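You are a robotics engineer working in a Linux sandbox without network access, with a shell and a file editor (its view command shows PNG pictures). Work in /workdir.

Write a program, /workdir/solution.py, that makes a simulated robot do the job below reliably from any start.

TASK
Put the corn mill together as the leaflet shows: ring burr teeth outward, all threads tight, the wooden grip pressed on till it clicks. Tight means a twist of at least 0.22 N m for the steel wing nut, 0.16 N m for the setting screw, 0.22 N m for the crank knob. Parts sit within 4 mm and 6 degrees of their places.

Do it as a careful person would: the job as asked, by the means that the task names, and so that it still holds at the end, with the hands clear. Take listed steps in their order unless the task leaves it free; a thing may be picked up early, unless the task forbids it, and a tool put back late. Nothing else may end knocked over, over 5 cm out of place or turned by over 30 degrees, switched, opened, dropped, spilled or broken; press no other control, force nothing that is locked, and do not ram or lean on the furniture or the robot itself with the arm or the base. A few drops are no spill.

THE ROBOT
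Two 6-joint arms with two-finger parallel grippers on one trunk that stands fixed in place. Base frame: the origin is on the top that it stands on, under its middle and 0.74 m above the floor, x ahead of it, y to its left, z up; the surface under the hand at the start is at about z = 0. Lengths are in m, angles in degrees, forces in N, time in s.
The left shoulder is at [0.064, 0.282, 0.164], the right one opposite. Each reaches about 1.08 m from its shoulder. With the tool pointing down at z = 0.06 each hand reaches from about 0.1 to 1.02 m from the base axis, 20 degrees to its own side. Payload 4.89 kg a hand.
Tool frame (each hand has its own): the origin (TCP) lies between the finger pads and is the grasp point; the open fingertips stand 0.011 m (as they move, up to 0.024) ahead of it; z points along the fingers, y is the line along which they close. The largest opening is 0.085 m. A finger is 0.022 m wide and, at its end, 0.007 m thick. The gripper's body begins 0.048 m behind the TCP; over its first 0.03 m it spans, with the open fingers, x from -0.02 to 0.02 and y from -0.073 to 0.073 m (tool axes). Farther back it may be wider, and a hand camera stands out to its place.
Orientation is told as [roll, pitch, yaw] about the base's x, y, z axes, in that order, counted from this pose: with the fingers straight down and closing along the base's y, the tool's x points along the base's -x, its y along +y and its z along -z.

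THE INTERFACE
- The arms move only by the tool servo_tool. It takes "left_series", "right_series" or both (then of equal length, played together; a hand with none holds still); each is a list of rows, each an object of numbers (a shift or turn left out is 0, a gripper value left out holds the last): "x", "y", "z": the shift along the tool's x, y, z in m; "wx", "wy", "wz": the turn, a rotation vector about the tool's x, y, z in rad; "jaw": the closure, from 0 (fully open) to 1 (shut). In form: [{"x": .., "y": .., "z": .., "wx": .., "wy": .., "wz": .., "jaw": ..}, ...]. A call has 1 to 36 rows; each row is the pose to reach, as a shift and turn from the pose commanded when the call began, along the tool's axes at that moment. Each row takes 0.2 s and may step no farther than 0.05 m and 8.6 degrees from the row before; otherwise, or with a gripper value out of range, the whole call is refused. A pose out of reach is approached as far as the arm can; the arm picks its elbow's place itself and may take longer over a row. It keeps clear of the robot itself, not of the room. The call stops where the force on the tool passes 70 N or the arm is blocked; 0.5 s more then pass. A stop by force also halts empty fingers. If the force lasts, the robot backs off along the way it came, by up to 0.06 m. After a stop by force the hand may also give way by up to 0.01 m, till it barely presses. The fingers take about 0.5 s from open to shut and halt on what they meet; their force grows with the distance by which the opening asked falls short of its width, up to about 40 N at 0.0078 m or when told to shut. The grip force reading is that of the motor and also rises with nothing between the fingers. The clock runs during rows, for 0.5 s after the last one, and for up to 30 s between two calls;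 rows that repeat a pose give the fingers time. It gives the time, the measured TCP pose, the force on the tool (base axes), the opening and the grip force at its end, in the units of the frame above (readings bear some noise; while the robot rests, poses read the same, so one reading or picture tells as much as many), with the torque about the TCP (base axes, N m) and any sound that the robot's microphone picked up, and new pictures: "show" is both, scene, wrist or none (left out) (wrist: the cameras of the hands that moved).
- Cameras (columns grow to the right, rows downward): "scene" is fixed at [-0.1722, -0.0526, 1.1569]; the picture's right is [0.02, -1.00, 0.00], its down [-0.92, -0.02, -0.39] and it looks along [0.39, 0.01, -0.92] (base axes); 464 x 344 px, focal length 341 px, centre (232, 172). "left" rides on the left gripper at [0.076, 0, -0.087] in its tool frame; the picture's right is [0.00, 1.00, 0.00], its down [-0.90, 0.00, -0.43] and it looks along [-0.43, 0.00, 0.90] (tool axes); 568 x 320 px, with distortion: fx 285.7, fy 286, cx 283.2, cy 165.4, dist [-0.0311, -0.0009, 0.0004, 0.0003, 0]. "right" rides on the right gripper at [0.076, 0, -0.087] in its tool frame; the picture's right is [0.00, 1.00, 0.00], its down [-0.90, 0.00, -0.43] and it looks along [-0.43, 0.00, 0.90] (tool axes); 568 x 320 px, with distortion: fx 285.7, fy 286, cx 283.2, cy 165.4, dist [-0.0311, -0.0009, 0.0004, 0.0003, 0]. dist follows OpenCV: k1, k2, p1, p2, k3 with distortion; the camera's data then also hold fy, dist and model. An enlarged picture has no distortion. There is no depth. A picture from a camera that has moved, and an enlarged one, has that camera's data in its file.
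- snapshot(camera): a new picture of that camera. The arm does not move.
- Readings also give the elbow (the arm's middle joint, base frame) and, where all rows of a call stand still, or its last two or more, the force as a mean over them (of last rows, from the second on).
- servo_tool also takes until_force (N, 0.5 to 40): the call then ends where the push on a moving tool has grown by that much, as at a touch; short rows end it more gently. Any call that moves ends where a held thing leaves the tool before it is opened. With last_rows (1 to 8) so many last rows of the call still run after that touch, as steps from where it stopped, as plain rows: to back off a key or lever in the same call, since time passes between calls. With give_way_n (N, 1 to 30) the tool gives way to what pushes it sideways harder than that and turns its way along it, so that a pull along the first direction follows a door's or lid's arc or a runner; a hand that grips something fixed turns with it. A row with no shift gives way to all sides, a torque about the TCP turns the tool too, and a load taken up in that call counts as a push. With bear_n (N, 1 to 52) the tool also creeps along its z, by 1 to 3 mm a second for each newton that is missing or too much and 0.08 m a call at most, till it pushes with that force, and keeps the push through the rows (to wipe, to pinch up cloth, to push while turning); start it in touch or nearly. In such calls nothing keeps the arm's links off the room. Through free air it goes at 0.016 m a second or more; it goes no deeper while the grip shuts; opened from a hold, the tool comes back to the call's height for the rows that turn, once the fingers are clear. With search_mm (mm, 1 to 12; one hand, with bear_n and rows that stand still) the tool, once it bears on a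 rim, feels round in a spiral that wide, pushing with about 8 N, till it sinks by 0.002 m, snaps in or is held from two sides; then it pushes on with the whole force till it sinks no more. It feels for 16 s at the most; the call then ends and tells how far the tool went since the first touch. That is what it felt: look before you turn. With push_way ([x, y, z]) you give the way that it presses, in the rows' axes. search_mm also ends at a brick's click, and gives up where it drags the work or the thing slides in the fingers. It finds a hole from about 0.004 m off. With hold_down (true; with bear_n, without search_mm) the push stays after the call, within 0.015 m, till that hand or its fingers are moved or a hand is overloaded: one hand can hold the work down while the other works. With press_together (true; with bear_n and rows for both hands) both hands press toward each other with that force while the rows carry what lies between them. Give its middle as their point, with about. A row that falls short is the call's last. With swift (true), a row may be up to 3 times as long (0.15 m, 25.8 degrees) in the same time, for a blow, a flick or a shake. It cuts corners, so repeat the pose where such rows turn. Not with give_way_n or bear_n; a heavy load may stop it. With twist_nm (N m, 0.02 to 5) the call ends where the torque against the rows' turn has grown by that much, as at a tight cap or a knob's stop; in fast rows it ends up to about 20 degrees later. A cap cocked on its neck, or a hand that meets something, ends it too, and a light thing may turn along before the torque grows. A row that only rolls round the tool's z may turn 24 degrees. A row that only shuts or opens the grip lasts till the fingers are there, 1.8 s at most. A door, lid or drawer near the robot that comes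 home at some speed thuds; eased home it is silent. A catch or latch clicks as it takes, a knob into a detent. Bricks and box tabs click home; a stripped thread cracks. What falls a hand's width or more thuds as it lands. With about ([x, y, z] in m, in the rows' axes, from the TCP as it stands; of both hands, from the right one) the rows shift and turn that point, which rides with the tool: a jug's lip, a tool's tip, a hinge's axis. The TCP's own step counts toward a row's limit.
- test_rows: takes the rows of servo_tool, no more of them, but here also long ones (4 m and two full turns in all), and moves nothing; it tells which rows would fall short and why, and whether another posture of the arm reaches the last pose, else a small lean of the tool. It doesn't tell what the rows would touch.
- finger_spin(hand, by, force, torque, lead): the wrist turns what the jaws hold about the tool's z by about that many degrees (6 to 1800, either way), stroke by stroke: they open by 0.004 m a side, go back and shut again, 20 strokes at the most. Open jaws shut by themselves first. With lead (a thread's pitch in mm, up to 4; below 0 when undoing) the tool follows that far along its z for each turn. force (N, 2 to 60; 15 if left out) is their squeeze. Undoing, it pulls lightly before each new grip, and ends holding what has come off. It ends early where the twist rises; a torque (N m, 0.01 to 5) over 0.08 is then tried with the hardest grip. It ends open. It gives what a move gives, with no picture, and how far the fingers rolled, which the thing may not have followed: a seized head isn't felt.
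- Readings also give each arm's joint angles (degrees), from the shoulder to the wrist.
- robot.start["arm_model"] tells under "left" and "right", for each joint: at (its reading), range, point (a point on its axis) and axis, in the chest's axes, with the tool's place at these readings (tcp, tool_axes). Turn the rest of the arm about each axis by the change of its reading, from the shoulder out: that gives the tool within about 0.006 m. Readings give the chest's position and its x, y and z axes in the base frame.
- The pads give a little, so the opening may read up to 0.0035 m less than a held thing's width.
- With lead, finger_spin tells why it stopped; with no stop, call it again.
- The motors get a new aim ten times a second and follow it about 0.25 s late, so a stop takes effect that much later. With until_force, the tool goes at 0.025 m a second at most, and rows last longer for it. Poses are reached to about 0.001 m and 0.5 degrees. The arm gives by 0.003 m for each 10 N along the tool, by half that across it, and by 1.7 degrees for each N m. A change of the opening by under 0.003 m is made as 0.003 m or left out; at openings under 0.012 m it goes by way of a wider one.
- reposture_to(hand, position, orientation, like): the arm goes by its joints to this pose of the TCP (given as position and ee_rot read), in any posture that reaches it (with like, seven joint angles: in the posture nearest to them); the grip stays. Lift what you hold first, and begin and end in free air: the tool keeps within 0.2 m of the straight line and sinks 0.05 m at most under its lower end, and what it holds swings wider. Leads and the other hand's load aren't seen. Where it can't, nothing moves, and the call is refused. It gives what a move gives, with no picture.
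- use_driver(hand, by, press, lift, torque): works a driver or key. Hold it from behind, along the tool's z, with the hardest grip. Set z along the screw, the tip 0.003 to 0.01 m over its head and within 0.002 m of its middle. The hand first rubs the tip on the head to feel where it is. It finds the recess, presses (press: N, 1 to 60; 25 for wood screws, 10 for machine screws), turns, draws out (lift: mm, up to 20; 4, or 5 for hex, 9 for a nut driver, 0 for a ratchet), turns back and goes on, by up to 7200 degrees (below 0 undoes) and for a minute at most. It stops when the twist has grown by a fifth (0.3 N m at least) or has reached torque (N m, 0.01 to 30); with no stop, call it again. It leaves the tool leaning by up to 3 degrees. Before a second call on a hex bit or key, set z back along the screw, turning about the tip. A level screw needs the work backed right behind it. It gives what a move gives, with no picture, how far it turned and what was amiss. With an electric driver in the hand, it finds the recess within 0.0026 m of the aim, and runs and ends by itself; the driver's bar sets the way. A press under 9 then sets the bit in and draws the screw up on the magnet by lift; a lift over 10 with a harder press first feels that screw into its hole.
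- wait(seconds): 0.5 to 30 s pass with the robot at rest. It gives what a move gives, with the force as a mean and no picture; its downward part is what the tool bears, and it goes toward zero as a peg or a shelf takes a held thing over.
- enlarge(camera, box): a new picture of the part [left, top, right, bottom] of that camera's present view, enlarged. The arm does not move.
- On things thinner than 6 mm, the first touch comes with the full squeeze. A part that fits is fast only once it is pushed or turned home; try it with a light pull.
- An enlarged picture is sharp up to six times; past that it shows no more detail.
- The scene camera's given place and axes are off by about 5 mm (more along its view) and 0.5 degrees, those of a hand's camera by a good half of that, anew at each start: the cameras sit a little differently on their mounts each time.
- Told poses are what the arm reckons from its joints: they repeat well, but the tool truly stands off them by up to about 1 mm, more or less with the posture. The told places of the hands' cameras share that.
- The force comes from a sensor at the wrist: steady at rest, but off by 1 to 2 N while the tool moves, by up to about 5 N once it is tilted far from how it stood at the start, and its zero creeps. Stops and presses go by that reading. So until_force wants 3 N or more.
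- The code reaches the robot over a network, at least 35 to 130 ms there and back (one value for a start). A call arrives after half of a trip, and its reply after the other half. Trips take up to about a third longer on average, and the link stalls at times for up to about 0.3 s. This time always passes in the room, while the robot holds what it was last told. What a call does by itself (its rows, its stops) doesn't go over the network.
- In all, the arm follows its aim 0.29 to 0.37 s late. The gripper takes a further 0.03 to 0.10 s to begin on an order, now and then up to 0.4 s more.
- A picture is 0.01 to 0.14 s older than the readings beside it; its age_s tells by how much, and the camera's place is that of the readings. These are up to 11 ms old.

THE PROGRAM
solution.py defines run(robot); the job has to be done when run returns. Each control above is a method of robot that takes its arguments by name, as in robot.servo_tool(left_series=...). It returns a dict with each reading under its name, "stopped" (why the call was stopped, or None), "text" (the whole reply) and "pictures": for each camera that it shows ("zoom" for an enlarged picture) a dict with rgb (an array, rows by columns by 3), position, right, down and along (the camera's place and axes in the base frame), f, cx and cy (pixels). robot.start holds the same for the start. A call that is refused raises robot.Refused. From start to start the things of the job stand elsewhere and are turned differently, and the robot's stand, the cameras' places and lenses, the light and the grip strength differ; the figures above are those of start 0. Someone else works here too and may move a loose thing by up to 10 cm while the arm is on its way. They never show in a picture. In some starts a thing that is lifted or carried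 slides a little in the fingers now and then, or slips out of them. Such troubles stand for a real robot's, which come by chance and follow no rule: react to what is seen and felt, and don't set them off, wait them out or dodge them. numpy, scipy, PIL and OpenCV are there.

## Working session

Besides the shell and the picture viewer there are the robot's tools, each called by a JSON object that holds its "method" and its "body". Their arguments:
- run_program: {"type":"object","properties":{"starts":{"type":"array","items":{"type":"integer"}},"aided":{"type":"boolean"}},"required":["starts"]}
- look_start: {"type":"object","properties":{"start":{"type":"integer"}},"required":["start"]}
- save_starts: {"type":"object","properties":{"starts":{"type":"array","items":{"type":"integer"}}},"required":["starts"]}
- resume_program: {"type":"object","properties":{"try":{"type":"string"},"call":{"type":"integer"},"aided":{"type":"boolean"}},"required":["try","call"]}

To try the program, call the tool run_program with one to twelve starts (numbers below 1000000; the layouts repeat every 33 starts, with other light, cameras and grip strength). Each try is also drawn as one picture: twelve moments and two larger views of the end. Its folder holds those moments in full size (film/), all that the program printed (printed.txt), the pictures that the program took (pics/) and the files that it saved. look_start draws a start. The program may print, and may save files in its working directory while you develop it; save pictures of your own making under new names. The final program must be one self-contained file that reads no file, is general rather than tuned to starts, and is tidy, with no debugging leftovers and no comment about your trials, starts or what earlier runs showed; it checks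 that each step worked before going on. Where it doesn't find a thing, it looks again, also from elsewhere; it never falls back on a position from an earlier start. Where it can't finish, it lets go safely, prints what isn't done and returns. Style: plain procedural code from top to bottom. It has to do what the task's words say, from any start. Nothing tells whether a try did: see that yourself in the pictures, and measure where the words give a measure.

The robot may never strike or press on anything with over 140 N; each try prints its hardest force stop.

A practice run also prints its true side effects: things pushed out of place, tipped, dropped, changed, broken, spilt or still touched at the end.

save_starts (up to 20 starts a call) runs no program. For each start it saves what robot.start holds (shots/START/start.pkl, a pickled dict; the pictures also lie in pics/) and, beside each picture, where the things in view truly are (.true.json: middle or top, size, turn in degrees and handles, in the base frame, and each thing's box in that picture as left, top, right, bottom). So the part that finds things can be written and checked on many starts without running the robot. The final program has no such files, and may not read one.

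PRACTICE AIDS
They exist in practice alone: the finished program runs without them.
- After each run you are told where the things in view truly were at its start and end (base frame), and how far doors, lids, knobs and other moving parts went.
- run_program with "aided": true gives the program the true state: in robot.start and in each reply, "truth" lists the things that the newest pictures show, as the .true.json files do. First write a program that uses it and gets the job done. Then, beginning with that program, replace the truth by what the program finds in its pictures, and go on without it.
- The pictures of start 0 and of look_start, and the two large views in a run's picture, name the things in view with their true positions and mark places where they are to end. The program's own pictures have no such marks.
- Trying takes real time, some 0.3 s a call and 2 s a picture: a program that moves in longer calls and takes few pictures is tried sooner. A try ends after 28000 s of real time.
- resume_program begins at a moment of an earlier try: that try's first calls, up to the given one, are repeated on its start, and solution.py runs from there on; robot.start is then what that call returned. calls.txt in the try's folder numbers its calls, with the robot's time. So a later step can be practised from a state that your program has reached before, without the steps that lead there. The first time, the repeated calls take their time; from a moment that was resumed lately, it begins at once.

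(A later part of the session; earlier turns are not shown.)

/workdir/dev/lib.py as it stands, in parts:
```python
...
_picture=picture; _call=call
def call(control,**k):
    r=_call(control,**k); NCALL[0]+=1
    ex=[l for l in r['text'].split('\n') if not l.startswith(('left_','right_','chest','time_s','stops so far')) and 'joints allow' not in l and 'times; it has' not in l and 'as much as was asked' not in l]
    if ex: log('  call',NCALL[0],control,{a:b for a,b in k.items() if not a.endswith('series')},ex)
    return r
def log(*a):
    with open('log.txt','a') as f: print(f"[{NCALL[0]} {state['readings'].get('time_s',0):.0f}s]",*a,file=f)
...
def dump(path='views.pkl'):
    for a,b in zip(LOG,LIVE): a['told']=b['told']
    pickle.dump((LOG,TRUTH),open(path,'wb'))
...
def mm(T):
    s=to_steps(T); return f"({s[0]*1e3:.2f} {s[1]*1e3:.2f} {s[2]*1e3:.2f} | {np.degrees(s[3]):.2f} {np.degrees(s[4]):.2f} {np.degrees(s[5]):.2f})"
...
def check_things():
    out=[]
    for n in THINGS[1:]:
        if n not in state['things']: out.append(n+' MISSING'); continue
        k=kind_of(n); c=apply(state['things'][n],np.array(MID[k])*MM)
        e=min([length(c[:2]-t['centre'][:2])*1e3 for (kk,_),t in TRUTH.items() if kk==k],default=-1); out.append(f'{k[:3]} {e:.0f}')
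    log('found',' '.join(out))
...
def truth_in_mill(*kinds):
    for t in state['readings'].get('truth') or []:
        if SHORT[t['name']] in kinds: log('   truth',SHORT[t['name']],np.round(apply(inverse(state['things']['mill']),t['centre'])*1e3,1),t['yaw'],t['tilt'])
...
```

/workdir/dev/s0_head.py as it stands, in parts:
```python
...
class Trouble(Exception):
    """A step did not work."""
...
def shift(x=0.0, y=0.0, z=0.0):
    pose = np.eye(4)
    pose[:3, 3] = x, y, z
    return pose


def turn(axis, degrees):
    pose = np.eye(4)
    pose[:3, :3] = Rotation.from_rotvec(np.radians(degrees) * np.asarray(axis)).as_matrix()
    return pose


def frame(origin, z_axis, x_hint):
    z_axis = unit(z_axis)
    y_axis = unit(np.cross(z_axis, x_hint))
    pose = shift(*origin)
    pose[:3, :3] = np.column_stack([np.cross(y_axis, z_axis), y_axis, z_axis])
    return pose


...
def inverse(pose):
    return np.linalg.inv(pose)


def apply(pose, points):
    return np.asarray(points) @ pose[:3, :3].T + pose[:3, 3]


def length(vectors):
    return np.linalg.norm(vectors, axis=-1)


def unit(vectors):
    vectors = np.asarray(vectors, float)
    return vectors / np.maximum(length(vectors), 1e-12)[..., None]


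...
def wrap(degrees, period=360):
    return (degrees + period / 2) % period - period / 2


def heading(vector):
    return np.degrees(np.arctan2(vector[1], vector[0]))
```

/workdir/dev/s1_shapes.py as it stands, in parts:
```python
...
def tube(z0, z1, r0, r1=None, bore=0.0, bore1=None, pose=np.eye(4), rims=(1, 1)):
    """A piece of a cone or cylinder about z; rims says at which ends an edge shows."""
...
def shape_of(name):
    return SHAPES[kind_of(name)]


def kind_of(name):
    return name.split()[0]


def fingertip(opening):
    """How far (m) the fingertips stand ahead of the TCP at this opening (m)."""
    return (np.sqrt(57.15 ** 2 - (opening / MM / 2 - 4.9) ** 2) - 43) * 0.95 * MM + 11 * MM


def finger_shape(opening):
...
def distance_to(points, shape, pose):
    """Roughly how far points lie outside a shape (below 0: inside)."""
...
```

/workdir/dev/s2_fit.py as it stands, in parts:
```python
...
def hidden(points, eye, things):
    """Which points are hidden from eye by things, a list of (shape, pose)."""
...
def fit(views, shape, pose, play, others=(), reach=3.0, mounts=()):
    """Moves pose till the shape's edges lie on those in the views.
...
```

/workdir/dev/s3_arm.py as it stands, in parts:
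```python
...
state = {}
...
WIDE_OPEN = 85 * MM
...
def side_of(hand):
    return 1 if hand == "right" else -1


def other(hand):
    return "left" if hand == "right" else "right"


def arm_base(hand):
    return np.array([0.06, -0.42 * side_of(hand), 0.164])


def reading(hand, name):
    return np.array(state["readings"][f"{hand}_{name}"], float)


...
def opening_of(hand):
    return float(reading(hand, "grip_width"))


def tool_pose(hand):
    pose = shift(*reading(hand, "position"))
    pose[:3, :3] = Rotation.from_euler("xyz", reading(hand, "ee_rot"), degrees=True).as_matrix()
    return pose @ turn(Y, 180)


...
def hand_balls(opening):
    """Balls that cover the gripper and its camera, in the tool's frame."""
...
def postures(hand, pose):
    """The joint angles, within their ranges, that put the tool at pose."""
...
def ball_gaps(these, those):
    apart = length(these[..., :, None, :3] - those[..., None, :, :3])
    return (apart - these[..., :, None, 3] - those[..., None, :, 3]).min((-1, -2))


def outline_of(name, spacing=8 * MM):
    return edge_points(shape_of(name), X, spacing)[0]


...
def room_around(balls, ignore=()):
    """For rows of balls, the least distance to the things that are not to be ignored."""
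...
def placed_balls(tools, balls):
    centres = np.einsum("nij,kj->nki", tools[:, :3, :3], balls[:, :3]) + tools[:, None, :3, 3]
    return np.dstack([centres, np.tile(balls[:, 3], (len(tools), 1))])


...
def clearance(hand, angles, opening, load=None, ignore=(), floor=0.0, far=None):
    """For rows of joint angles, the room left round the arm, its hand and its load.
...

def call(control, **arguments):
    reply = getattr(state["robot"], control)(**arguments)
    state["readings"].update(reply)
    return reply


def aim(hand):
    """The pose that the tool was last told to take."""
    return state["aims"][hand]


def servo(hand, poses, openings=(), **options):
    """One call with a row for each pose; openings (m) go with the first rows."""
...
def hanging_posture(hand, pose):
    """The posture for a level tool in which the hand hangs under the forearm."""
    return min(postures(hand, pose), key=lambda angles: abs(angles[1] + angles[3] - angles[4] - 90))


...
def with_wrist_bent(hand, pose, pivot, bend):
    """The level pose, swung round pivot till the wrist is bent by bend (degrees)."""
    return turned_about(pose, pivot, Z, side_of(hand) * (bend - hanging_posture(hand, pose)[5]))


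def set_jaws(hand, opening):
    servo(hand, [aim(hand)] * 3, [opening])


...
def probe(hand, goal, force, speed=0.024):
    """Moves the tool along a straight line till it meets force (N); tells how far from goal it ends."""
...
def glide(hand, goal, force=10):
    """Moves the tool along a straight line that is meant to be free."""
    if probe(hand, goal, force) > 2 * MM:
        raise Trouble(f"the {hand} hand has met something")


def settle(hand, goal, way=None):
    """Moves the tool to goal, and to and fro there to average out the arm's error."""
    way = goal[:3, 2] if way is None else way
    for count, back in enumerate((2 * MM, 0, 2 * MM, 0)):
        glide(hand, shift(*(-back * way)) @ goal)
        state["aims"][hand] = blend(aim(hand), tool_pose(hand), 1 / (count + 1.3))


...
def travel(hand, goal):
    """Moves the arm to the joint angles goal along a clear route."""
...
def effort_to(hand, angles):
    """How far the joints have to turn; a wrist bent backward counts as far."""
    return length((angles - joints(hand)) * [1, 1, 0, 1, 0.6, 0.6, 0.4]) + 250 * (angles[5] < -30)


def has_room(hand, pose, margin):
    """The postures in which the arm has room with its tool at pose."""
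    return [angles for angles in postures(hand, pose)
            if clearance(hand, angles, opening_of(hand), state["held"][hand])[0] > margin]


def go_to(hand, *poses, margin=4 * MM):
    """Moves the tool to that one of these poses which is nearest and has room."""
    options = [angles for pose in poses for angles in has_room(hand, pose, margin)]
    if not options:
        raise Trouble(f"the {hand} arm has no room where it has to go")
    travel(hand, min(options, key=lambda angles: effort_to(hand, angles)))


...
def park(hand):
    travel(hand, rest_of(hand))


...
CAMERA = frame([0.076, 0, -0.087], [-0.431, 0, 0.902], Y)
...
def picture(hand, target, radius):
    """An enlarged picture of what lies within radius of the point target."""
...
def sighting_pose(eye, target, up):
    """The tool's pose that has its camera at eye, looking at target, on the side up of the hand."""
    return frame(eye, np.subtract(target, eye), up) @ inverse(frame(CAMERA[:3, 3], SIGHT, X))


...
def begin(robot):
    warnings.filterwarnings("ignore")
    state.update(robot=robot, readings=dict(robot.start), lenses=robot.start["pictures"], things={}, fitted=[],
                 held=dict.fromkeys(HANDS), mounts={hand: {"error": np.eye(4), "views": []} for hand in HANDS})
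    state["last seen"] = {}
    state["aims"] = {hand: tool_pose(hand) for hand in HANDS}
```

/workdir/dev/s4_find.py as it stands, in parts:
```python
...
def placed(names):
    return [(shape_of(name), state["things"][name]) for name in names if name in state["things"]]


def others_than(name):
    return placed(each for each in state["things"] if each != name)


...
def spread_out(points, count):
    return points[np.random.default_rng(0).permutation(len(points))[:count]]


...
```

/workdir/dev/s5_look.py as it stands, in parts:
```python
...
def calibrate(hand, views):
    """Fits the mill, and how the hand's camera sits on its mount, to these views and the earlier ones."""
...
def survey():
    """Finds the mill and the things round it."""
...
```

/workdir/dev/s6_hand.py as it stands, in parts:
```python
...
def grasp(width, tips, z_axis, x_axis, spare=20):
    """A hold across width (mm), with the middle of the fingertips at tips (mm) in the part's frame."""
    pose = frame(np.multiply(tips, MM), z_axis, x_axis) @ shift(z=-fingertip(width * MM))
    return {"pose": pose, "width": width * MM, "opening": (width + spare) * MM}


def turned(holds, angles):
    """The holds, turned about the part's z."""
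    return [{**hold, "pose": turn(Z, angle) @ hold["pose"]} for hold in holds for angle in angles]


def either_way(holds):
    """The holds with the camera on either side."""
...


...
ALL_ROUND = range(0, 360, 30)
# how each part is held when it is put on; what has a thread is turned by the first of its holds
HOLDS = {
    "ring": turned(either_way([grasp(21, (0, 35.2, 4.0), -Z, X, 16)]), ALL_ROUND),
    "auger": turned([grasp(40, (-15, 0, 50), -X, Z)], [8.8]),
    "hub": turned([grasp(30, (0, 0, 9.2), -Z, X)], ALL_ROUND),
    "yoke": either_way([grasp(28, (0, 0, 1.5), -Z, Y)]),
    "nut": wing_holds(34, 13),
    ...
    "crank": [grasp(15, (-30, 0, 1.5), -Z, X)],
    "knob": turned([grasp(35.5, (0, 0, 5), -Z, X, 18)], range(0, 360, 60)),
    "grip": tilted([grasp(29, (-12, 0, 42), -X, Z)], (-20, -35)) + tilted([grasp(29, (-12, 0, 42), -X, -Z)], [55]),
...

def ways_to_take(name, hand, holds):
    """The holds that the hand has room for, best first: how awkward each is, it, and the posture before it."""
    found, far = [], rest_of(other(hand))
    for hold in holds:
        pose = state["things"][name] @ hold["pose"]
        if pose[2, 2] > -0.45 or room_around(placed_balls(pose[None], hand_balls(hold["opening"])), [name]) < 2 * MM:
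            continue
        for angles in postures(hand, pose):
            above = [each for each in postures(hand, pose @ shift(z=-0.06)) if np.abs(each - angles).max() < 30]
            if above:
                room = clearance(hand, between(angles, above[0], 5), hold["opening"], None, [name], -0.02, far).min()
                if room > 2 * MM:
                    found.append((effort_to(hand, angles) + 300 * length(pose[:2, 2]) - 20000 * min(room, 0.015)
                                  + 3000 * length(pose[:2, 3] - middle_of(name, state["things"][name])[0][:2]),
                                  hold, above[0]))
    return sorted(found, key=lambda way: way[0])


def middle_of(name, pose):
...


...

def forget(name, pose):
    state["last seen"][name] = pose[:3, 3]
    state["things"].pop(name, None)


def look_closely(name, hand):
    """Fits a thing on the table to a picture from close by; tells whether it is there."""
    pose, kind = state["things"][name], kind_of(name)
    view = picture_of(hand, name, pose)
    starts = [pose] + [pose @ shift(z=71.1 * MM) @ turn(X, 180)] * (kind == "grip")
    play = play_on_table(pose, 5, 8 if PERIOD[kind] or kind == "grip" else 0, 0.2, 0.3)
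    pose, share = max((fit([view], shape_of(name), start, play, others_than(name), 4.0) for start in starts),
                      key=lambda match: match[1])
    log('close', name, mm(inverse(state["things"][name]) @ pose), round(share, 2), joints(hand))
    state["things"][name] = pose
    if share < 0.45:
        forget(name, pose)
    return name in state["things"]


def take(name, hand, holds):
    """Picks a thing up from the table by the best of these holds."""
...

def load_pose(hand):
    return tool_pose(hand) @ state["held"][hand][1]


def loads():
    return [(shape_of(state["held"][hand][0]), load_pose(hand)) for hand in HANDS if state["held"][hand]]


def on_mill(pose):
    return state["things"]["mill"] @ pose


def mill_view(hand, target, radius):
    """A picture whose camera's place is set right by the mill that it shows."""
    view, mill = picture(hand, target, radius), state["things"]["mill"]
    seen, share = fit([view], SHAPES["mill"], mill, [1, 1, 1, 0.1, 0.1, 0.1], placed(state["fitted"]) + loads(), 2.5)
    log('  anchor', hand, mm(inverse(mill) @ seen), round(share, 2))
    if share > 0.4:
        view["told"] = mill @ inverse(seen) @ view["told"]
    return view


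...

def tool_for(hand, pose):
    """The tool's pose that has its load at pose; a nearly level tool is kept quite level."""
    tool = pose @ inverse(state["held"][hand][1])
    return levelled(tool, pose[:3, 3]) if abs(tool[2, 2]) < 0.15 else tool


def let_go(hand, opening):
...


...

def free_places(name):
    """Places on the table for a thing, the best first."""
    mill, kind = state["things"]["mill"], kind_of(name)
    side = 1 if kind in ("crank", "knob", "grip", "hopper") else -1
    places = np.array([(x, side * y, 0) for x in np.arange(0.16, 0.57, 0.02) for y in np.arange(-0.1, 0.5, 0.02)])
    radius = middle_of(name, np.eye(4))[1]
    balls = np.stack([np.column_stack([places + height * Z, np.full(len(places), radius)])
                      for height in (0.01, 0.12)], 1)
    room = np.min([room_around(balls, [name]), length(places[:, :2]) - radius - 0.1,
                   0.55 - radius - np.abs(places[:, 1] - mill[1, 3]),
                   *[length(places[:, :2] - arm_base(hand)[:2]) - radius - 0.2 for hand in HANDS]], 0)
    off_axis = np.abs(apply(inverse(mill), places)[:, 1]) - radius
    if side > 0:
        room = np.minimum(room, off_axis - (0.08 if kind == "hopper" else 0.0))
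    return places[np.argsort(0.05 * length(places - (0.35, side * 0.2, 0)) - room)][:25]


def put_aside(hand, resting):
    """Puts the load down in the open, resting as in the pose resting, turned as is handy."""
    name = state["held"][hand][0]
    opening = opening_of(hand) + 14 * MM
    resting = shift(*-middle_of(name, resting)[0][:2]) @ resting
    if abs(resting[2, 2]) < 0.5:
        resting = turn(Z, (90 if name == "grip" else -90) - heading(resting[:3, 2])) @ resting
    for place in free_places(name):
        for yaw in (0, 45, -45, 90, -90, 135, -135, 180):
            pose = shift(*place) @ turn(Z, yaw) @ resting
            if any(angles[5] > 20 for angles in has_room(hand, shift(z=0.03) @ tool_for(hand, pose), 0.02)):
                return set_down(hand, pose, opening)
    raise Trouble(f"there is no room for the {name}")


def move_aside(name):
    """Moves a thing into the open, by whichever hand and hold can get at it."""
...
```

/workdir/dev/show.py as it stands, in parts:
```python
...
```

```bash
cd /workdir/dev && cp s7_steps.py /workdir/data/s7_old.py && python - <<'E'
s=open('s3_arm.py').read()
s=s.replace('''def call(control, **arguments):
    reply = getattr(state["robot"], control)(**arguments)
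    state["readings"].update(reply)
    return reply
''','''def load_pose(hand):
    return tool_pose(hand) @ state["held"][hand][1]


def forget(name, pose):
    state["last seen"][name] = pose[:3, 3]
    state["things"].pop(name, None)


def call(control, **arguments):
    """Calls one of the robot's controls, and checks that the hands still have their loads."""
    reply = getattr(state["robot"], control)(**arguments)
    state["readings"].update(reply)
    for hand, load in state["held"].items():
        if load and (opening_of(hand) < 1.5 * MM or "left the tool" in reply["text"]):
            forget(load[0], load_pose(hand))
            state["held"][hand] = None
            state["aims"][hand] = tool_pose(hand)
            raise Trouble(f"the {load[0]} has slipped out of the fingers")
    return reply
''')
open('s3_arm.py','w').write(s)

s=open('s2_fit.py').read()
s=s.rstrip('\n')+'''


def best_fit(views, shape, starts, play, others=(), reach=3.0):
    """The best of the fits that begin at these poses; the first is given the benefit of the doubt."""
    matches = [fit(views, shape, start, play, others, reach) for start in starts]
    return max(matches, key=lambda match: match[1] + 0.015 * (match is matches[0]))

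'''
open('s2_fit.py','w').write(s)

s=open('s6_hand.py').read()
s=s.replace('''def forget(name, pose):
    state["last seen"][name] = pose[:3, 3]
    state["things"].pop(name, None)


''','')
s=s.replace('''    pose, share = max((fit([view], shape_of(name), start, play, others_than(name), 4.0) for start in starts),
                      key=lambda match: match[1])
''','''    pose, share = best_fit([view], shape_of(name), starts, play, others_than(name), 4.0)
''').replace("if share < 0.45:","if share < 0.35:")
s=s.replace('''"knob": turned([grasp(35.5, (0, 0, 5), -Z, X, 18)], range(0, 360, 60)),''','''"knob": turned(either_way([grasp(32.5, (3.1, 0, 5), -Z, Y, 20)]), (0, 120, 240)),''')
s=s.replace("# how each part is held when it is put on; what has a thread is turned by the first of its holds","# how each part is held when it is put on")
a=s.index('def load_pose'); b=s.index('def tool_for')
s=s[:a]+s[b:]
a=s.index('def free_places'); b=s.index('def put_aside')
s=s[:a]+'''# the room that the work takes at the two ends of the mill, in its frame
WORK_SPACE = {"right": [box(-140, 50, -90, 90, 0, 95), box(-85, 50, -120, 120, 0, 450)],
              "left": [box(-140, 50, -65, 65, -310, -100), box(-85, 50, -120, 120, -520, -100)]}


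def free_places(name):
    """Places on the table for a thing, the best first."""
    mill, side = state["things"]["mill"], -side_of(hand_for(name))
    places = np.array([(x, side * y, 0) for x in np.arange(0.16, 0.61, 0.02) for y in np.arange(-0.1, 0.5, 0.02)])
    middle, radius = middle_of(name, RESTING.get(kind_of(name), np.eye(4)))
    balls = np.stack([np.column_stack([places + height * Z, np.full(len(places), radius)])
                      for height in (0.01, 0.12)], 1)
    room = np.min([room_around(balls, [name]), length(places[:, :2]) - radius - 0.14,
                   0.55 - radius - np.abs(places[:, 1] - mill[1, 3]),
                   *[length(places[:, :2] - arm_base(hand)[:2]) - radius - 0.2 for hand in HANDS],
                   *[distance_to(places + 0.1 * Z, boxes[:1 + (middle[2] > 0.025)], mill) - radius + 0.03
                     for boxes in WORK_SPACE.values()]], 0)
    return places[np.argsort(0.05 * length(places - (0.35, side * 0.2, 0)) - room)][:25]


'''+s[b:]
s=s.replace('''def ways_to_take(''','''def hand_for(name):
    return "left" if name in ("crank", "knob", "grip", "hopper") else "right"


def ways_to_take(''')
s+='''

def clear_way(name):
    """Moves aside the other loose parts that lie where this one and its hand have to go."""
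    for each in list(state["things"]):
        if kind_of(each) in HOLDS and each not in (name, *state["fitted"]):
            points = apply(state["things"][each], outline_of(each))
            if distance_to(points, WORK_SPACE[hand_for(name)], state["things"]["mill"]).min() < 0:
                move_aside(each)

'''
open('s6_hand.py','w').write(s)

open('s7_steps.py','w').write('''
# ---------------------------------------------------------------- watching the work at the mill

def seating(carrier, pose, clear, mouth, home):
    """A part's place on its carrier, and three heights (mm) over it.

    At clear the part is free of the mill, at mouth it meets its carrier, below home it is on.
    """
    return {"carrier": carrier, "pose": pose, "clear": clear * MM, "mouth": mouth * MM, "home": home * MM}


# in the leaflet's order
SEATS = {
    "ring": seating("mill", shift(x=-0.5 * MM), 90, 9.4, 7.5),
    "auger": seating("mill", shift(z=-89.4 * MM), 190, 164.4, 66),
    "hub": seating("auger", shift(z=100 * MM), 90, 21, 9),
    "yoke": seating("mill", shift(z=50.4 * MM), 60, 25.6, 9),
    "nut 1": seating("mill", STUDS[0] @ shift(z=58.2 * MM), 55, 17.8, 9),
    "nut 2": seating("mill", STUDS[1] @ shift(z=58.2 * MM), 55, 17.8, 9),
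    "screw": seating("yoke", shift(z=17.2 * MM), 65, 29.6, 14),
    "crank": seating("auger", shift(z=-35.7 * MM) @ turn(X, 180), 65, 30, 4),
    "knob": seating("auger", shift(z=-49 * MM) @ turn(X, 180), 50, 16.6, 11),
    "grip": seating("crank", CRANK_PIN @ shift(z=13.5 * MM), 75, 44.5, 20),
    "hopper": seating("mill", THROAT @ shift(z=34 * MM), 55, 18, 4),
}
# how far a part that is on may have moved: mm along and degrees about its x, y and z
PLAY = {"ring": [2, 2, 3, 4, 4, 0], "auger": [1, 1, 2, 0.2, 0.2, 12], "hub": [2, 2, 3, 3, 3, 0],
        "yoke": [1, 1, 2, 2, 3, 1], "nut": [1, 1, 3, 2, 2, 15], "screw": [1, 1, 3, 3, 3, 15],
        "crank": [1, 1, 3, 2, 3, 8], "knob": [1, 1, 3, 3, 3, 15], "grip": [2, 3, 4, 2, 2, 0],
        "hopper": [2, 2, 3, 4, 4, 0]}
SOCKET = [box(-9, 9, -9, 9, 0, 0, hollow=True)]


def on_mill(pose):
    return state["things"]["mill"] @ pose


def in_mill(pose):
    return inverse(state["things"]["mill"]) @ pose


def seat_of(name):
    """Where a part belongs, as its carrier stands now, set square to the mill."""
    seat = in_mill(state["things"][SEATS[name]["carrier"]] @ SEATS[name]["pose"])
    return on_mill(frame(seat[:3, 3], np.round(seat[:3, 2]), seat[:3, 0]))


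def loads():
    return [(shape_of(state["held"][hand][0]), load_pose(hand)) for hand in HANDS if state["held"][hand]]


def face_mill(hand):
    """Fits the mill anew as the hand sees it from where it is going to work."""
    park(other(hand))
    set_jaws(hand, WIDE_OPEN)
    place = on_mill(shift(z=0.16) @ turn(X, 180) if hand == "right" else shift(z=-0.22))
    target = apply(state["things"]["mill"], (0, 0, 0.02 if hand == "right" else -0.1))
    views = []
    for roll in (-90, 90, 0):
        if has_room(hand, place @ turn(Z, roll), 8 * MM):
            go_to(hand, place @ turn(Z, roll))
            views.append(picture(hand, target, 0.1))
    calibrate(hand, views)


def showing(name, pose):
    """The points of a part at pose that lie outside the mill's body."""
    points = apply(pose, outline_of(name, 5 * MM))
    body = [tube(-122.6, 9.4, 26)]
    return spread_out(points[distance_to(points, body, state["things"]["mill"]) > 0], 60)


def watch(hand, points, coming, liking=Z):
    """Puts the hand's camera where it sees points well, clear of the other hand's coming poses."""
    target = (points.min(0) + points.max(0)) / 2
    taken = placed_balls(np.array(coming), hand_balls(0.06)).reshape(-1, 4)
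    screens = placed(["mill", "leaflet"]) + [(finger_shape(0.035), coming[0])]
    other_way = unit((coming[0] @ CAMERA)[:3, 3] - target)
    options = []
    for way in [apply(turn(Z, yaw) @ turn(Y, lean), Z) for lean in (15, 35, 55, 70) for yaw in range(0, 360, 30)]:
        eye = target + 0.24 * way
        worth = way @ liking + length(np.cross(way, other_way)) - 2 * hidden(points, eye, screens).mean()
        for up in (X, -X, Y, -Y):
            tool = sighting_pose(eye, target, up + 0.5 * Z)
            if ball_gaps(placed_balls(tool[None], hand_balls(WIDE_OPEN))[0], taken) > 0.035:
                options += [(worth - effort_to(hand, angles) / 500, angles) for angles in postures(hand, tool)]
    if opening_of(hand) < 0.08:
        set_jaws(hand, WIDE_OPEN)
    for _, angles in sorted(options, key=lambda option: -option[0]):
        if abs(angles[5]) > 15 and clearance(hand, angles, WIDE_OPEN)[0] > 0.02:
            return travel(hand, angles)
    raise Trouble(f"the {hand} hand has no place to watch from")


def mill_view(hand, target, radius):
    """A picture whose camera's place is set right by the mill that it shows."""
    view, mill = picture(hand, target, radius), state["things"]["mill"]
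    seen, share = fit([view], SHAPES["mill"], mill, [1, 1, 1, 0.1, 0.1, 0.1], placed(state["fitted"]) + loads(), 2.5)
    log('  anchor', hand, mm(inverse(mill) @ seen), round(share, 2))
    if share > 0.4:
        view["told"] = mill @ inverse(seen) @ view["told"]
    return view


def both_views(points):
    target = (points.min(0) + points.max(0)) / 2
    return [mill_view(hand, target, np.clip(length(points - target).max() + 0.02, 0.045, 0.08)) for hand in HANDS]


def see_load(hand, views, thorough):
    """Fits the pose of what the hand holds to new pictures."""
    name, in_hand = state["held"][hand]
    axes = in_hand[:3, :3] ** 2
    play = np.r_[[3, 1.5, 3] @ axes, [3, 8, 3] @ axes]
    play[5] *= PERIOD[kind_of(name)] > 90
    slides = [np.eye(4)] + thorough * [shift(z=6 * MM), shift(x=6 * MM), shift(x=-6 * MM), turn(Y, 10), turn(Y, -10)]
    starts = [tool_pose(hand) @ slide @ in_hand for slide in slides]
    pose, share = best_fit(views, shape_of(name), starts, play, others_than(name), 4.0)
    log('load', name, mm(inverse(in_hand) @ inverse(tool_pose(hand)) @ pose), round(share, 2), 'at', mm(in_mill(pose))); truth_in_mill(kind_of(name))
    if share < 0.4:
        raise Trouble(f"the {name} is not seen in the fingers")
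    state["held"][hand] = (name, inverse(tool_pose(hand)) @ pose)


def see_part(name, views, changes=(), play=None):
    """Fits a part on the mill to new pictures, also trying these changes; tells whether it is there."""
    starts = [state["things"][name] @ change for change in (np.eye(4), *changes)]
    pose, share = best_fit(views, shape_of(name), starts, play or PLAY[kind_of(name)], others_than(name) + loads())
    log('see', name, mm(in_mill(pose)), round(share, 2)); truth_in_mill(kind_of(name))
    if share > 0.45:
        state["things"][name] = pose
    return share > 0.45


def other_turns(name):
    return [turn(Z, wrap(angle, PERIOD[kind_of(name)])) for angle in range(20, PERIOD[kind_of(name)] % 360, 20)]


def misfit(name):
    """How far (m) a part stands from its place, and how far (degrees) it leans."""
    pose = inverse(seat_of(name)) @ state["things"][name]
    return length(pose[:3, 3]), np.degrees(np.arccos(min(1, pose[2, 2])))


# ---------------------------------------------------------------- putting parts on

def over_seat(hand, height, aside=np.eye(4)):
    """The tool's pose that has its load this high over its seat, turned so that the hand is uppermost."""
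    name = state["held"][hand][0]
    seat = seat_of(name) @ aside
    step = {"auger": 90, "hub": 90, "yoke": 180, "crank": 90, "hopper": 30}.get(name, 5)
    if name not in state["turns"]:
        def worth(angle):
            tool = tool_for(hand, seat @ turn(Z, angle) @ shift(z=SEATS[name]["clear"]))
            liking = Z + 0.02 * X - 0.05 * side_of(hand) * Y
            return apply(tool, (0.02, 0, -0.2)) @ liking + any(angles[5] > -40 for angles in postures(hand, tool))
        state["turns"][name] = max(range(0, 360, step), key=worth)
    return tool_for(hand, seat @ turn(Z, state["turns"][name]) @ shift(z=height))


def height_of(hand):
    return (inverse(seat_of(state["held"][hand][0])) @ load_pose(hand))[2, 3]


def find_socket(hand):
    """Sees how the square socket in the face of the hub burr is turned."""
    pose = load_pose(hand)
    views = [picture(other(hand), pose[:3, 3], 0.03)]
    square, share = best_fit(views, SOCKET, [pose @ turn(Z, angle) for angle in range(0, 90, 15)],
                             [1, 1, 0.1, 0, 0, 10], reach=2.0)
    log('socket', mm(inverse(pose) @ square), round(share, 2))
    if share < 0.45:
        raise Trouble("the socket of the hub burr is not to be seen")
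    state["held"][hand] = ("hub", state["held"][hand][1] @ turn(Z, heading((inverse(pose) @ square)[:3, 0])))
    del state["turns"]["hub"]


def offer(name, hand):
    """Brings the part just before its carrier, and sees exactly how the two stand."""
    carrier, clear, mouth = (SEATS[name][key] for key in ("carrier", "clear", "mouth"))
    state["turns"].pop(name, None)
    go_to(hand, over_seat(hand, clear))
    points = showing(name, over_seat(hand, mouth) @ state["held"][hand][1])
    watch(other(hand), points, [over_seat(hand, height) for height in (mouth, SEATS[name]["home"] - 0.01)],
          0.5 * Z - (1.5 if name == "hub" else 0.3) * seat_of(name)[:3, 2])
    see_load(hand, both_views(showing(name, load_pose(hand))), True)
    if name == "hub":
        find_socket(hand)
        go_to(hand, over_seat(hand, clear))
    for _ in range(3):
        before = over_seat(hand, mouth + 5 * MM)
        settle(hand, before, -seat_of(name)[:3, 2])
        views = both_views(points)
        if carrier != "mill" and not see_part(carrier, views):
            raise Trouble(f"the {carrier} is not where it was")
        see_load(hand, views, False)
        if gap(before, over_seat(hand, mouth + 5 * MM))[0] < 1.5 * MM:
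            return


def insert(hand, home, deepest=-3 * MM, force=7):
    """Pushes the load down its seat till it stops below home; where it sticks, tries a little aside."""
    spiral = [(0, 0)] + [(ring, 30 * ring + angle) for ring in (1, 2, 3) for angle in range(0, 360, 60)]
    lowest, middle, aside, tried = np.inf, np.eye(4), np.eye(4), 0
    while tried < len(spiral):
        probe(hand, over_seat(hand, deepest, aside), force, 0.01)
        height = height_of(hand)
        log('push', mm(inverse(seat_of(state['held'][hand][0])) @ load_pose(hand)), np.round(reading(hand, 'force') @ seat_of(state['held'][hand][0])[:3, :3], 1))
        if height < home:
            return
        if height < lowest - 1.5 * MM:
            lowest, middle, tried = height, aside, 0
        ring, angle = spiral[tried]
        aside, tried = middle @ shift(*apply(turn(Z, angle), ring * 0.7 * MM * X)), tried + 1
        probe(hand, over_seat(hand, height + 2 * MM, aside), 2 * force)
    raise Trouble(f"the {state['held'][hand][0]} does not go on")


def leave(hand, spare=14 * MM, back=0.04):
    """Lets go of the load on the mill and draws the hand back."""
    state["fitted"].append(state["held"][hand][0])
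    let_go(hand, opening_of(hand) + spare)
    glide(hand, aim(hand) @ shift(z=-back))


def put_on(name):
    """Takes a part from the table and sticks it on its carrier."""
    hand, home = hand_for(name), SEATS[name]["home"]
    take(name, hand, HOLDS[kind_of(name)])
    offer(name, hand)
    if name == "auger":
        insert(hand, home, home - 4 * MM, 10)
        probe(hand, shift(z=-3 * MM) @ aim(hand), 4)
        leave(hand, back=0.08)
    else:
        insert(hand, home, force=4 if name == "ring" else 7)
        if name == 'grip':
            for f in (20, 40):
                probe(hand, over_seat(hand, -15 * MM), f, 0.01); log('press', height_of(hand), reading(hand, 'force'))
        leave(hand)


# ---------------------------------------------------------------- bringing parts home

def press_ring():
    """Pushes the ring burr against the flange with a fingertip on either side."""
    seat = seat_of("ring")
    home = frame(seat[:3, 3], -seat[:3, 2], aim("right")[:3, 0]) @ shift(z=-fingertip(0.065))
    glide("right", home @ shift(z=-0.04))
    set_jaws("right", 0.065)
    probe("right", home @ shift(z=-0.005), 6, 0.008)
    glide("right", home @ shift(z=-0.09))
    set_jaws("right", WIDE_OPEN)
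    state["things"]["ring"] = seat


def push_auger():
    """Takes the auger, which lies half in the barrel, by its square and pushes it through the bearing."""
    hold = grasp(13.6, (0, 0, 102), -Z, X, 18)
    go_to("right", on_mill(shift(z=0.15) @ turn(X, 180)))
    views = both_views(showing("auger", state["things"]["auger"]))
    if not see_part("auger", views, other_turns("auger"), [3, 2, 3, 3, 5, 12]):
        raise Trouble("the auger is not in the barrel")
    pose = state["things"]["auger"]
    goal = frame(apply(pose, 102 * MM * Z), -seat_of("auger")[:3, 2], pose[:3, 0]) @ shift(z=-fingertip(hold["width"]))
    goal = max((goal @ turn(Z, angle) for angle in range(0, 360, 90)), key=lambda each: each[2, 0])
    set_jaws("right", hold["opening"])
    go_to("right", goal @ shift(z=-0.03))
    glide("right", goal, 5)
    set_jaws("right", 0)
    del state["things"]["auger"], state["turns"]["auger"]
    state["fitted"].remove("auger")
    state["held"]["right"] = ("auger", inverse(hold["pose"]))
    glide("right", over_seat("right", height_of("right")), 15)
    insert("right", 1.5 * MM, force=12)
    leave("right", 0.018, 0.08)
    set_jaws("right", WIDE_OPEN)


# the twist (N m) that each thread needs, and the hold by which it is turned
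THREADS = {"nut": (0.22, grasp(14, (0, 0, 3.5), -Z, X, 34)), "screw": (0.16, grasp(16, (0, 0, 5.5), -Z, X, 38)),
           "knob": (0.22, grasp(32.5, (3.1, 0, 5), -Z, Y, 26))}


def turning_axis(name):
    """The seat, turned so that the hand that turns the part is upright, with its wrist a little bent."""
    hand, hold, seat = hand_for(name), THREADS[kind_of(name)][1], seat_of(name)
    tool = frame(seat[:3, 3], seat[:3, 2], Z) @ turn(Z, -heading(hold["pose"][:3, 0])) @ hold["pose"]
    bend = hanging_posture(hand, tool)[5]
    if abs(bend) < 3:
        tool = with_wrist_bent(hand, tool, apply(seat, 10 * MM * Z), np.copysign(3, bend))
    return tool @ inverse(hold["pose"])


def twist_on(hand, axis):
    """The mean of a few readings of the torque that the hand bears about the axis."""
    twists = []
    for _ in range(3):
        call("wait", seconds=0.5)
        lever = tool_pose(hand)[:3, 3] - axis[:3, 3]
        twists.append((reading(hand, "moment") + np.cross(lever, reading(hand, "force"))) @ axis[:3, 2])
    return np.mean(twists)


def turn_tight(name):
    """Turns a part down its thread, stroke by stroke, till the twist is well over what it needs."""
    hand, period, (twist, hold) = hand_for(name), PERIOD[kind_of(name)], THREADS[kind_of(name)]
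    axis = turning_axis(name)
    step = 8 if name == "knob" else 15

    def at(roll, lift=0.0):
        return axis @ shift(z=lift) @ turn(Z, -roll) @ hold["pose"]

    def arc(start, end, lift=0.0):
        return [at(roll, lift) for roll in np.linspace(start, end, int(abs(end - start) / step) + 2)]

    last = period / 2 - 20
    roll = wrap(20 - heading((inverse(axis) @ state["things"][name])[:3, 0]), period) - 20
    set_jaws(hand, hold["opening"])
    watch(other(hand), showing(name, axis), [at(0), *arc(last - period, last + 45)])
    go_to(hand, at(roll, 0.04))
    glide(hand, at(roll), 6)
    unloaded = twist_on(hand, axis)
    for stroke in range(3600 // period):
        set_jaws(hand, 0)
        if opening_of(hand) < hold["width"] - 6 * MM:
            raise Trouble(f"the {name} is not between the fingers")
        if servo(hand, arc(roll, last, -1.5 * MM), twist_nm=1.5 * twist)["stopped"]:
            roll = -heading((inverse(axis) @ aim(hand) @ inverse(hold["pose"]))[:3, 0])
            log('stop', stroke, round(roll), opening_of(hand))
            for roll in roll + np.arange(3, 37, 3):
                servo(hand, [at(roll, -MM)])
                felt = twist_on(hand, axis) - unloaded
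                log('twist', round(roll), round(felt, 2), opening_of(hand))
                if felt > 1.5 * twist:
                    set_jaws(hand, hold["opening"])
                    glide(hand, at(roll, 0.04))
                    state["things"][name] = axis @ turn(Z, -roll)
                    return
        else:
            roll = last
        back = roll - period * (1 + (roll - period > last - 20))
        servo(hand, [aim(hand)] * 2 + arc(roll, back), [hold["opening"]])
        roll = back
    raise Trouble(f"the {name} does not get tight")


def bring_home(name):
    if name == "ring":
        press_ring()
    elif name == "auger":
        push_auger()
    elif kind_of(name) in THREADS:
        if not see_part(name, both_views(showing(name, state["things"][name])), other_turns(name)):
            raise Trouble(f"the {name} has not stayed on")
        turn_tight(name)


def fit_part(name):
    for attempt in range(3):
        try:
            clear_way(name)
            if name in ("ring", "crank") and not attempt:
                face_mill(hand_for(name))
            put_on(name)
            bring_home(name)
            see_part(name, both_views(showing(name, state["things"][name])), other_turns(name))
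            log('DONE', name, np.round(np.array(misfit(name)) * [1e3, 1], 1))
            return
        except Trouble as trouble:
            log('TROUBLE', trouble)
            if 'slipped' not in str(trouble): raise
''')
s=open('s3_arm.py').read()
s=s.replace('''    state["last seen"] = {}''','''    state["last seen"], state["turns"] = {}, {}''')
open('s3_arm.py','w').write(s)
s=open('lib.py').read()
s=s.replace('''def call(control,**k):
    r=_call(control,**k); NCALL[0]+=1
''','''class Spy:
    def __init__(s,robot): s.r=robot; s.start=robot.start; s.Refused=robot.Refused
    def __getattr__(s,control): return lambda **k: spied(s.r,control,**k)
def spied(robot,control,**k):
    r=getattr(robot,control)(**k); NCALL[0]+=1
''').replace("and 'as much as was asked' not in l]","and 'as much as was asked' not in l and 'torque grew' not in l]").replace("{a:b for a,b in k.items() if not a.endswith('series')}","{a:b for a,b in k.items() if not isinstance(b,list)}")
open('lib.py','w').write(s)
E
cat > /workdir/solution.py <<'E'
import sys; sys.path.insert(0,'/workdir/dev')
from lib import *
def run(robot):
    begin(Spy(robot))
    try:
        survey(); check_things()
        for (k,c),t in TRUTH.items():
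            if k=='leaflet': state['things']['leaflet']=shift(*c[:2])@turn(Z,t['yaw']+90)
        for n in SEATS: fit_part(n)
    except Trouble as e: log('TROUBLE',e)
    finally: dump()
E
cat > /workdir/lg <<'E'
#!/bin/bash
# lg RUN [from-pattern] [exclude regex]
awk "/${2:-.}/{f=1} f" /workdir/runs/$1/log.txt | grep -v -E "anchor|${3:-zzzz}" | sed -E 's/  */ /g; s/^\[([0-9]+) [0-9]+s\]/\1/' | cut -c1-230
E
chmod +x /workdir/lg; python -m pyflakes <(cat /workdir/dev/s[0-9]*_*.py) 2>&1 | grep -v -E "'(log|mm|truth_in_mill)'" | head
```

```text
python3.13: No module named pyflakes
```

{"method": "run_program", "body": {"starts": [1], "aided": true}}

```text
start 1: the program ran to its end; ended at 205 s after 91 calls; force stops 0; side effects: corn auger is still touched; picture: runs/029_start1/film.png
truly, at the start (base frame, m): ring burr middle [0.367, -0.13, 0.005], turned 148.0 degrees; mill auger middle [0.504, -0.244, 0.02], turned 19.0 degrees; hub burr middle [0.222, -0.421, 0.015], turned -121.0 degrees; mill yoke middle [0.149, 0.024, 0.01], turned 20.0 degrees; corn mill crank middle [0.117, 0.204, 0.03], turned -123.0 degrees; corn hopper middle [0.53, 0.305, 0.045], turned 65.0 degrees; steel wing nut middle [0.553, 0.108, 0.009], turned 37.0 degrees; setting screw middle [0.252, -0.167, 0.009], turned -152.0 degrees; crank knob middle [0.375, 0.261, 0.01], turned -70.0 degrees; crank grip middle [0.353, 0.183, 0.015], turned -2.0 degrees; leaflet middle [0.681, -0.186, 0.133], turned -87.0 degrees; screw block middle [0.399, -0.408, 0.018], turned -88.0 degrees
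truly, at the end (base frame, m): ring burr middle [0.364, -0.033, 0.134], turned 2.0 degrees; mill auger middle [0.369, -0.157, 0.136], turned -12.0 degrees; hub burr middle [0.222, -0.421, 0.015], turned -121.0 degrees; mill yoke middle [0.149, 0.024, 0.01], turned 20.0 degrees; corn hopper middle [0.53, 0.305, 0.045], turned 65.0 degrees; steel wing nut middle [0.553, 0.108, 0.009], turned 37.0 degrees; setting screw middle [0.252, -0.167, 0.009], turned -152.0 degrees; crank knob middle [0.375, 0.261, 0.01], turned -70.0 degrees; crank grip middle [0.353, 0.183, 0.015], turned -2.0 degrees; screw block middle [0.399, -0.408, 0.018], turned -88.0 degrees; leaflet middle [0.681, -0.186, 0.133], turned -87.0 degrees
```

```bash
cd /workdir; ./lg 029_start1 . 'truth|close'
```

```text
34 found leaflet MISSING hop 1 yok 2 cra 1 blo 2 gri 0 scr 2 hub 3 rin 0 aug 1 kno 3 nut 1 nut 1
58 load ring (0.10 -0.14 0.70 | -0.18 0.48 0.00) 0.82 at (-0.19 0.20 91.21 | -0.53 0.09 90.11)
64 load ring (-0.43 0.24 -0.62 | -0.23 0.67 0.00) 0.8 at (-0.68 0.14 13.51 | -0.74 0.07 90.01)
65 push (0.33 0.21 5.10 | -0.74 0.07 90.01) [-4.4 1.4 0.9]
74 see ring (-0.83 0.19 0.23 | -0.73 -1.23 0.00) 0.78
74 DONE ring [0.4 1.4]
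91 TROUBLE the left hand has no place to watch from
91 TROUBLE the left hand has no place to watch from
```

```bash
cd /workdir && ls dev && wc -l dev/s*.py && cat solution.py
```

```text
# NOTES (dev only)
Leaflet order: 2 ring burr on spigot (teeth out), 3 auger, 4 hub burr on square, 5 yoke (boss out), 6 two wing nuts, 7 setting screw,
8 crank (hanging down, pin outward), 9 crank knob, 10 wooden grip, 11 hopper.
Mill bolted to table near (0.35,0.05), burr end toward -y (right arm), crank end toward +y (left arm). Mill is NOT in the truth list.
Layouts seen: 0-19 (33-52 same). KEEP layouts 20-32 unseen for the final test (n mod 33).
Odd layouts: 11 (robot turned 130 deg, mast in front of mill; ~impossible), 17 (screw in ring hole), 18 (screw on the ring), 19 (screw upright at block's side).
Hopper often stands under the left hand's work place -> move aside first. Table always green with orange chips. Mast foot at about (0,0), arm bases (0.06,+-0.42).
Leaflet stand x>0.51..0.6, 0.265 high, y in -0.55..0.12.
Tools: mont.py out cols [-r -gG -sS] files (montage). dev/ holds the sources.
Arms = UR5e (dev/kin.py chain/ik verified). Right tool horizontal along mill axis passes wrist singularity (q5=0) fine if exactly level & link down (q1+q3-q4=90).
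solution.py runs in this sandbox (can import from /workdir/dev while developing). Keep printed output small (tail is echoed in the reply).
A row that falls short (self-collision/reach) gives NO 'stopped'; commanded pose = where it got. Resync aim from readings. Poses reached with ~0.4mm/0.15deg noise per move. Elbow >157 deg is limited.
__pycache__
base0.py
ex.py
g_mill.py
g_parts.py
g_rect.py
kin.py
lib.py
rect.py
s0_head.py
s1_shapes.py
s2_fit.py
s3_arm.py
s4_find.py
s5_look.py
s6_hand.py
s7_steps.py
show.py
t.py
t_col.py
t_crop.py
t_find.py
t_reach.py
t_show.py
t_ways.py
v.py
   83 dev/s0_head.py
  107 dev/s1_shapes.py
  194 dev/s2_fit.py
  432 dev/s3_arm.py
  144 dev/s4_find.py
   65 dev/s5_look.py
  243 dev/s6_hand.py
  372 dev/s7_steps.py
   12 dev/show.py
 1652 total
import sys; sys.path.insert(0,'/workdir/dev')
from lib import *
def run(robot):
    begin(Spy(robot))
    try:
        survey(); check_things()
        for (k,c),t in TRUTH.items():
            if k=='leaflet': state['things']['leaflet']=shift(*c[:2])@turn(Z,t['yaw']+90)
        for n in SEATS: fit_part(n)
    except Trouble as e: log('TROUBLE',e)
    finally: dump()
```

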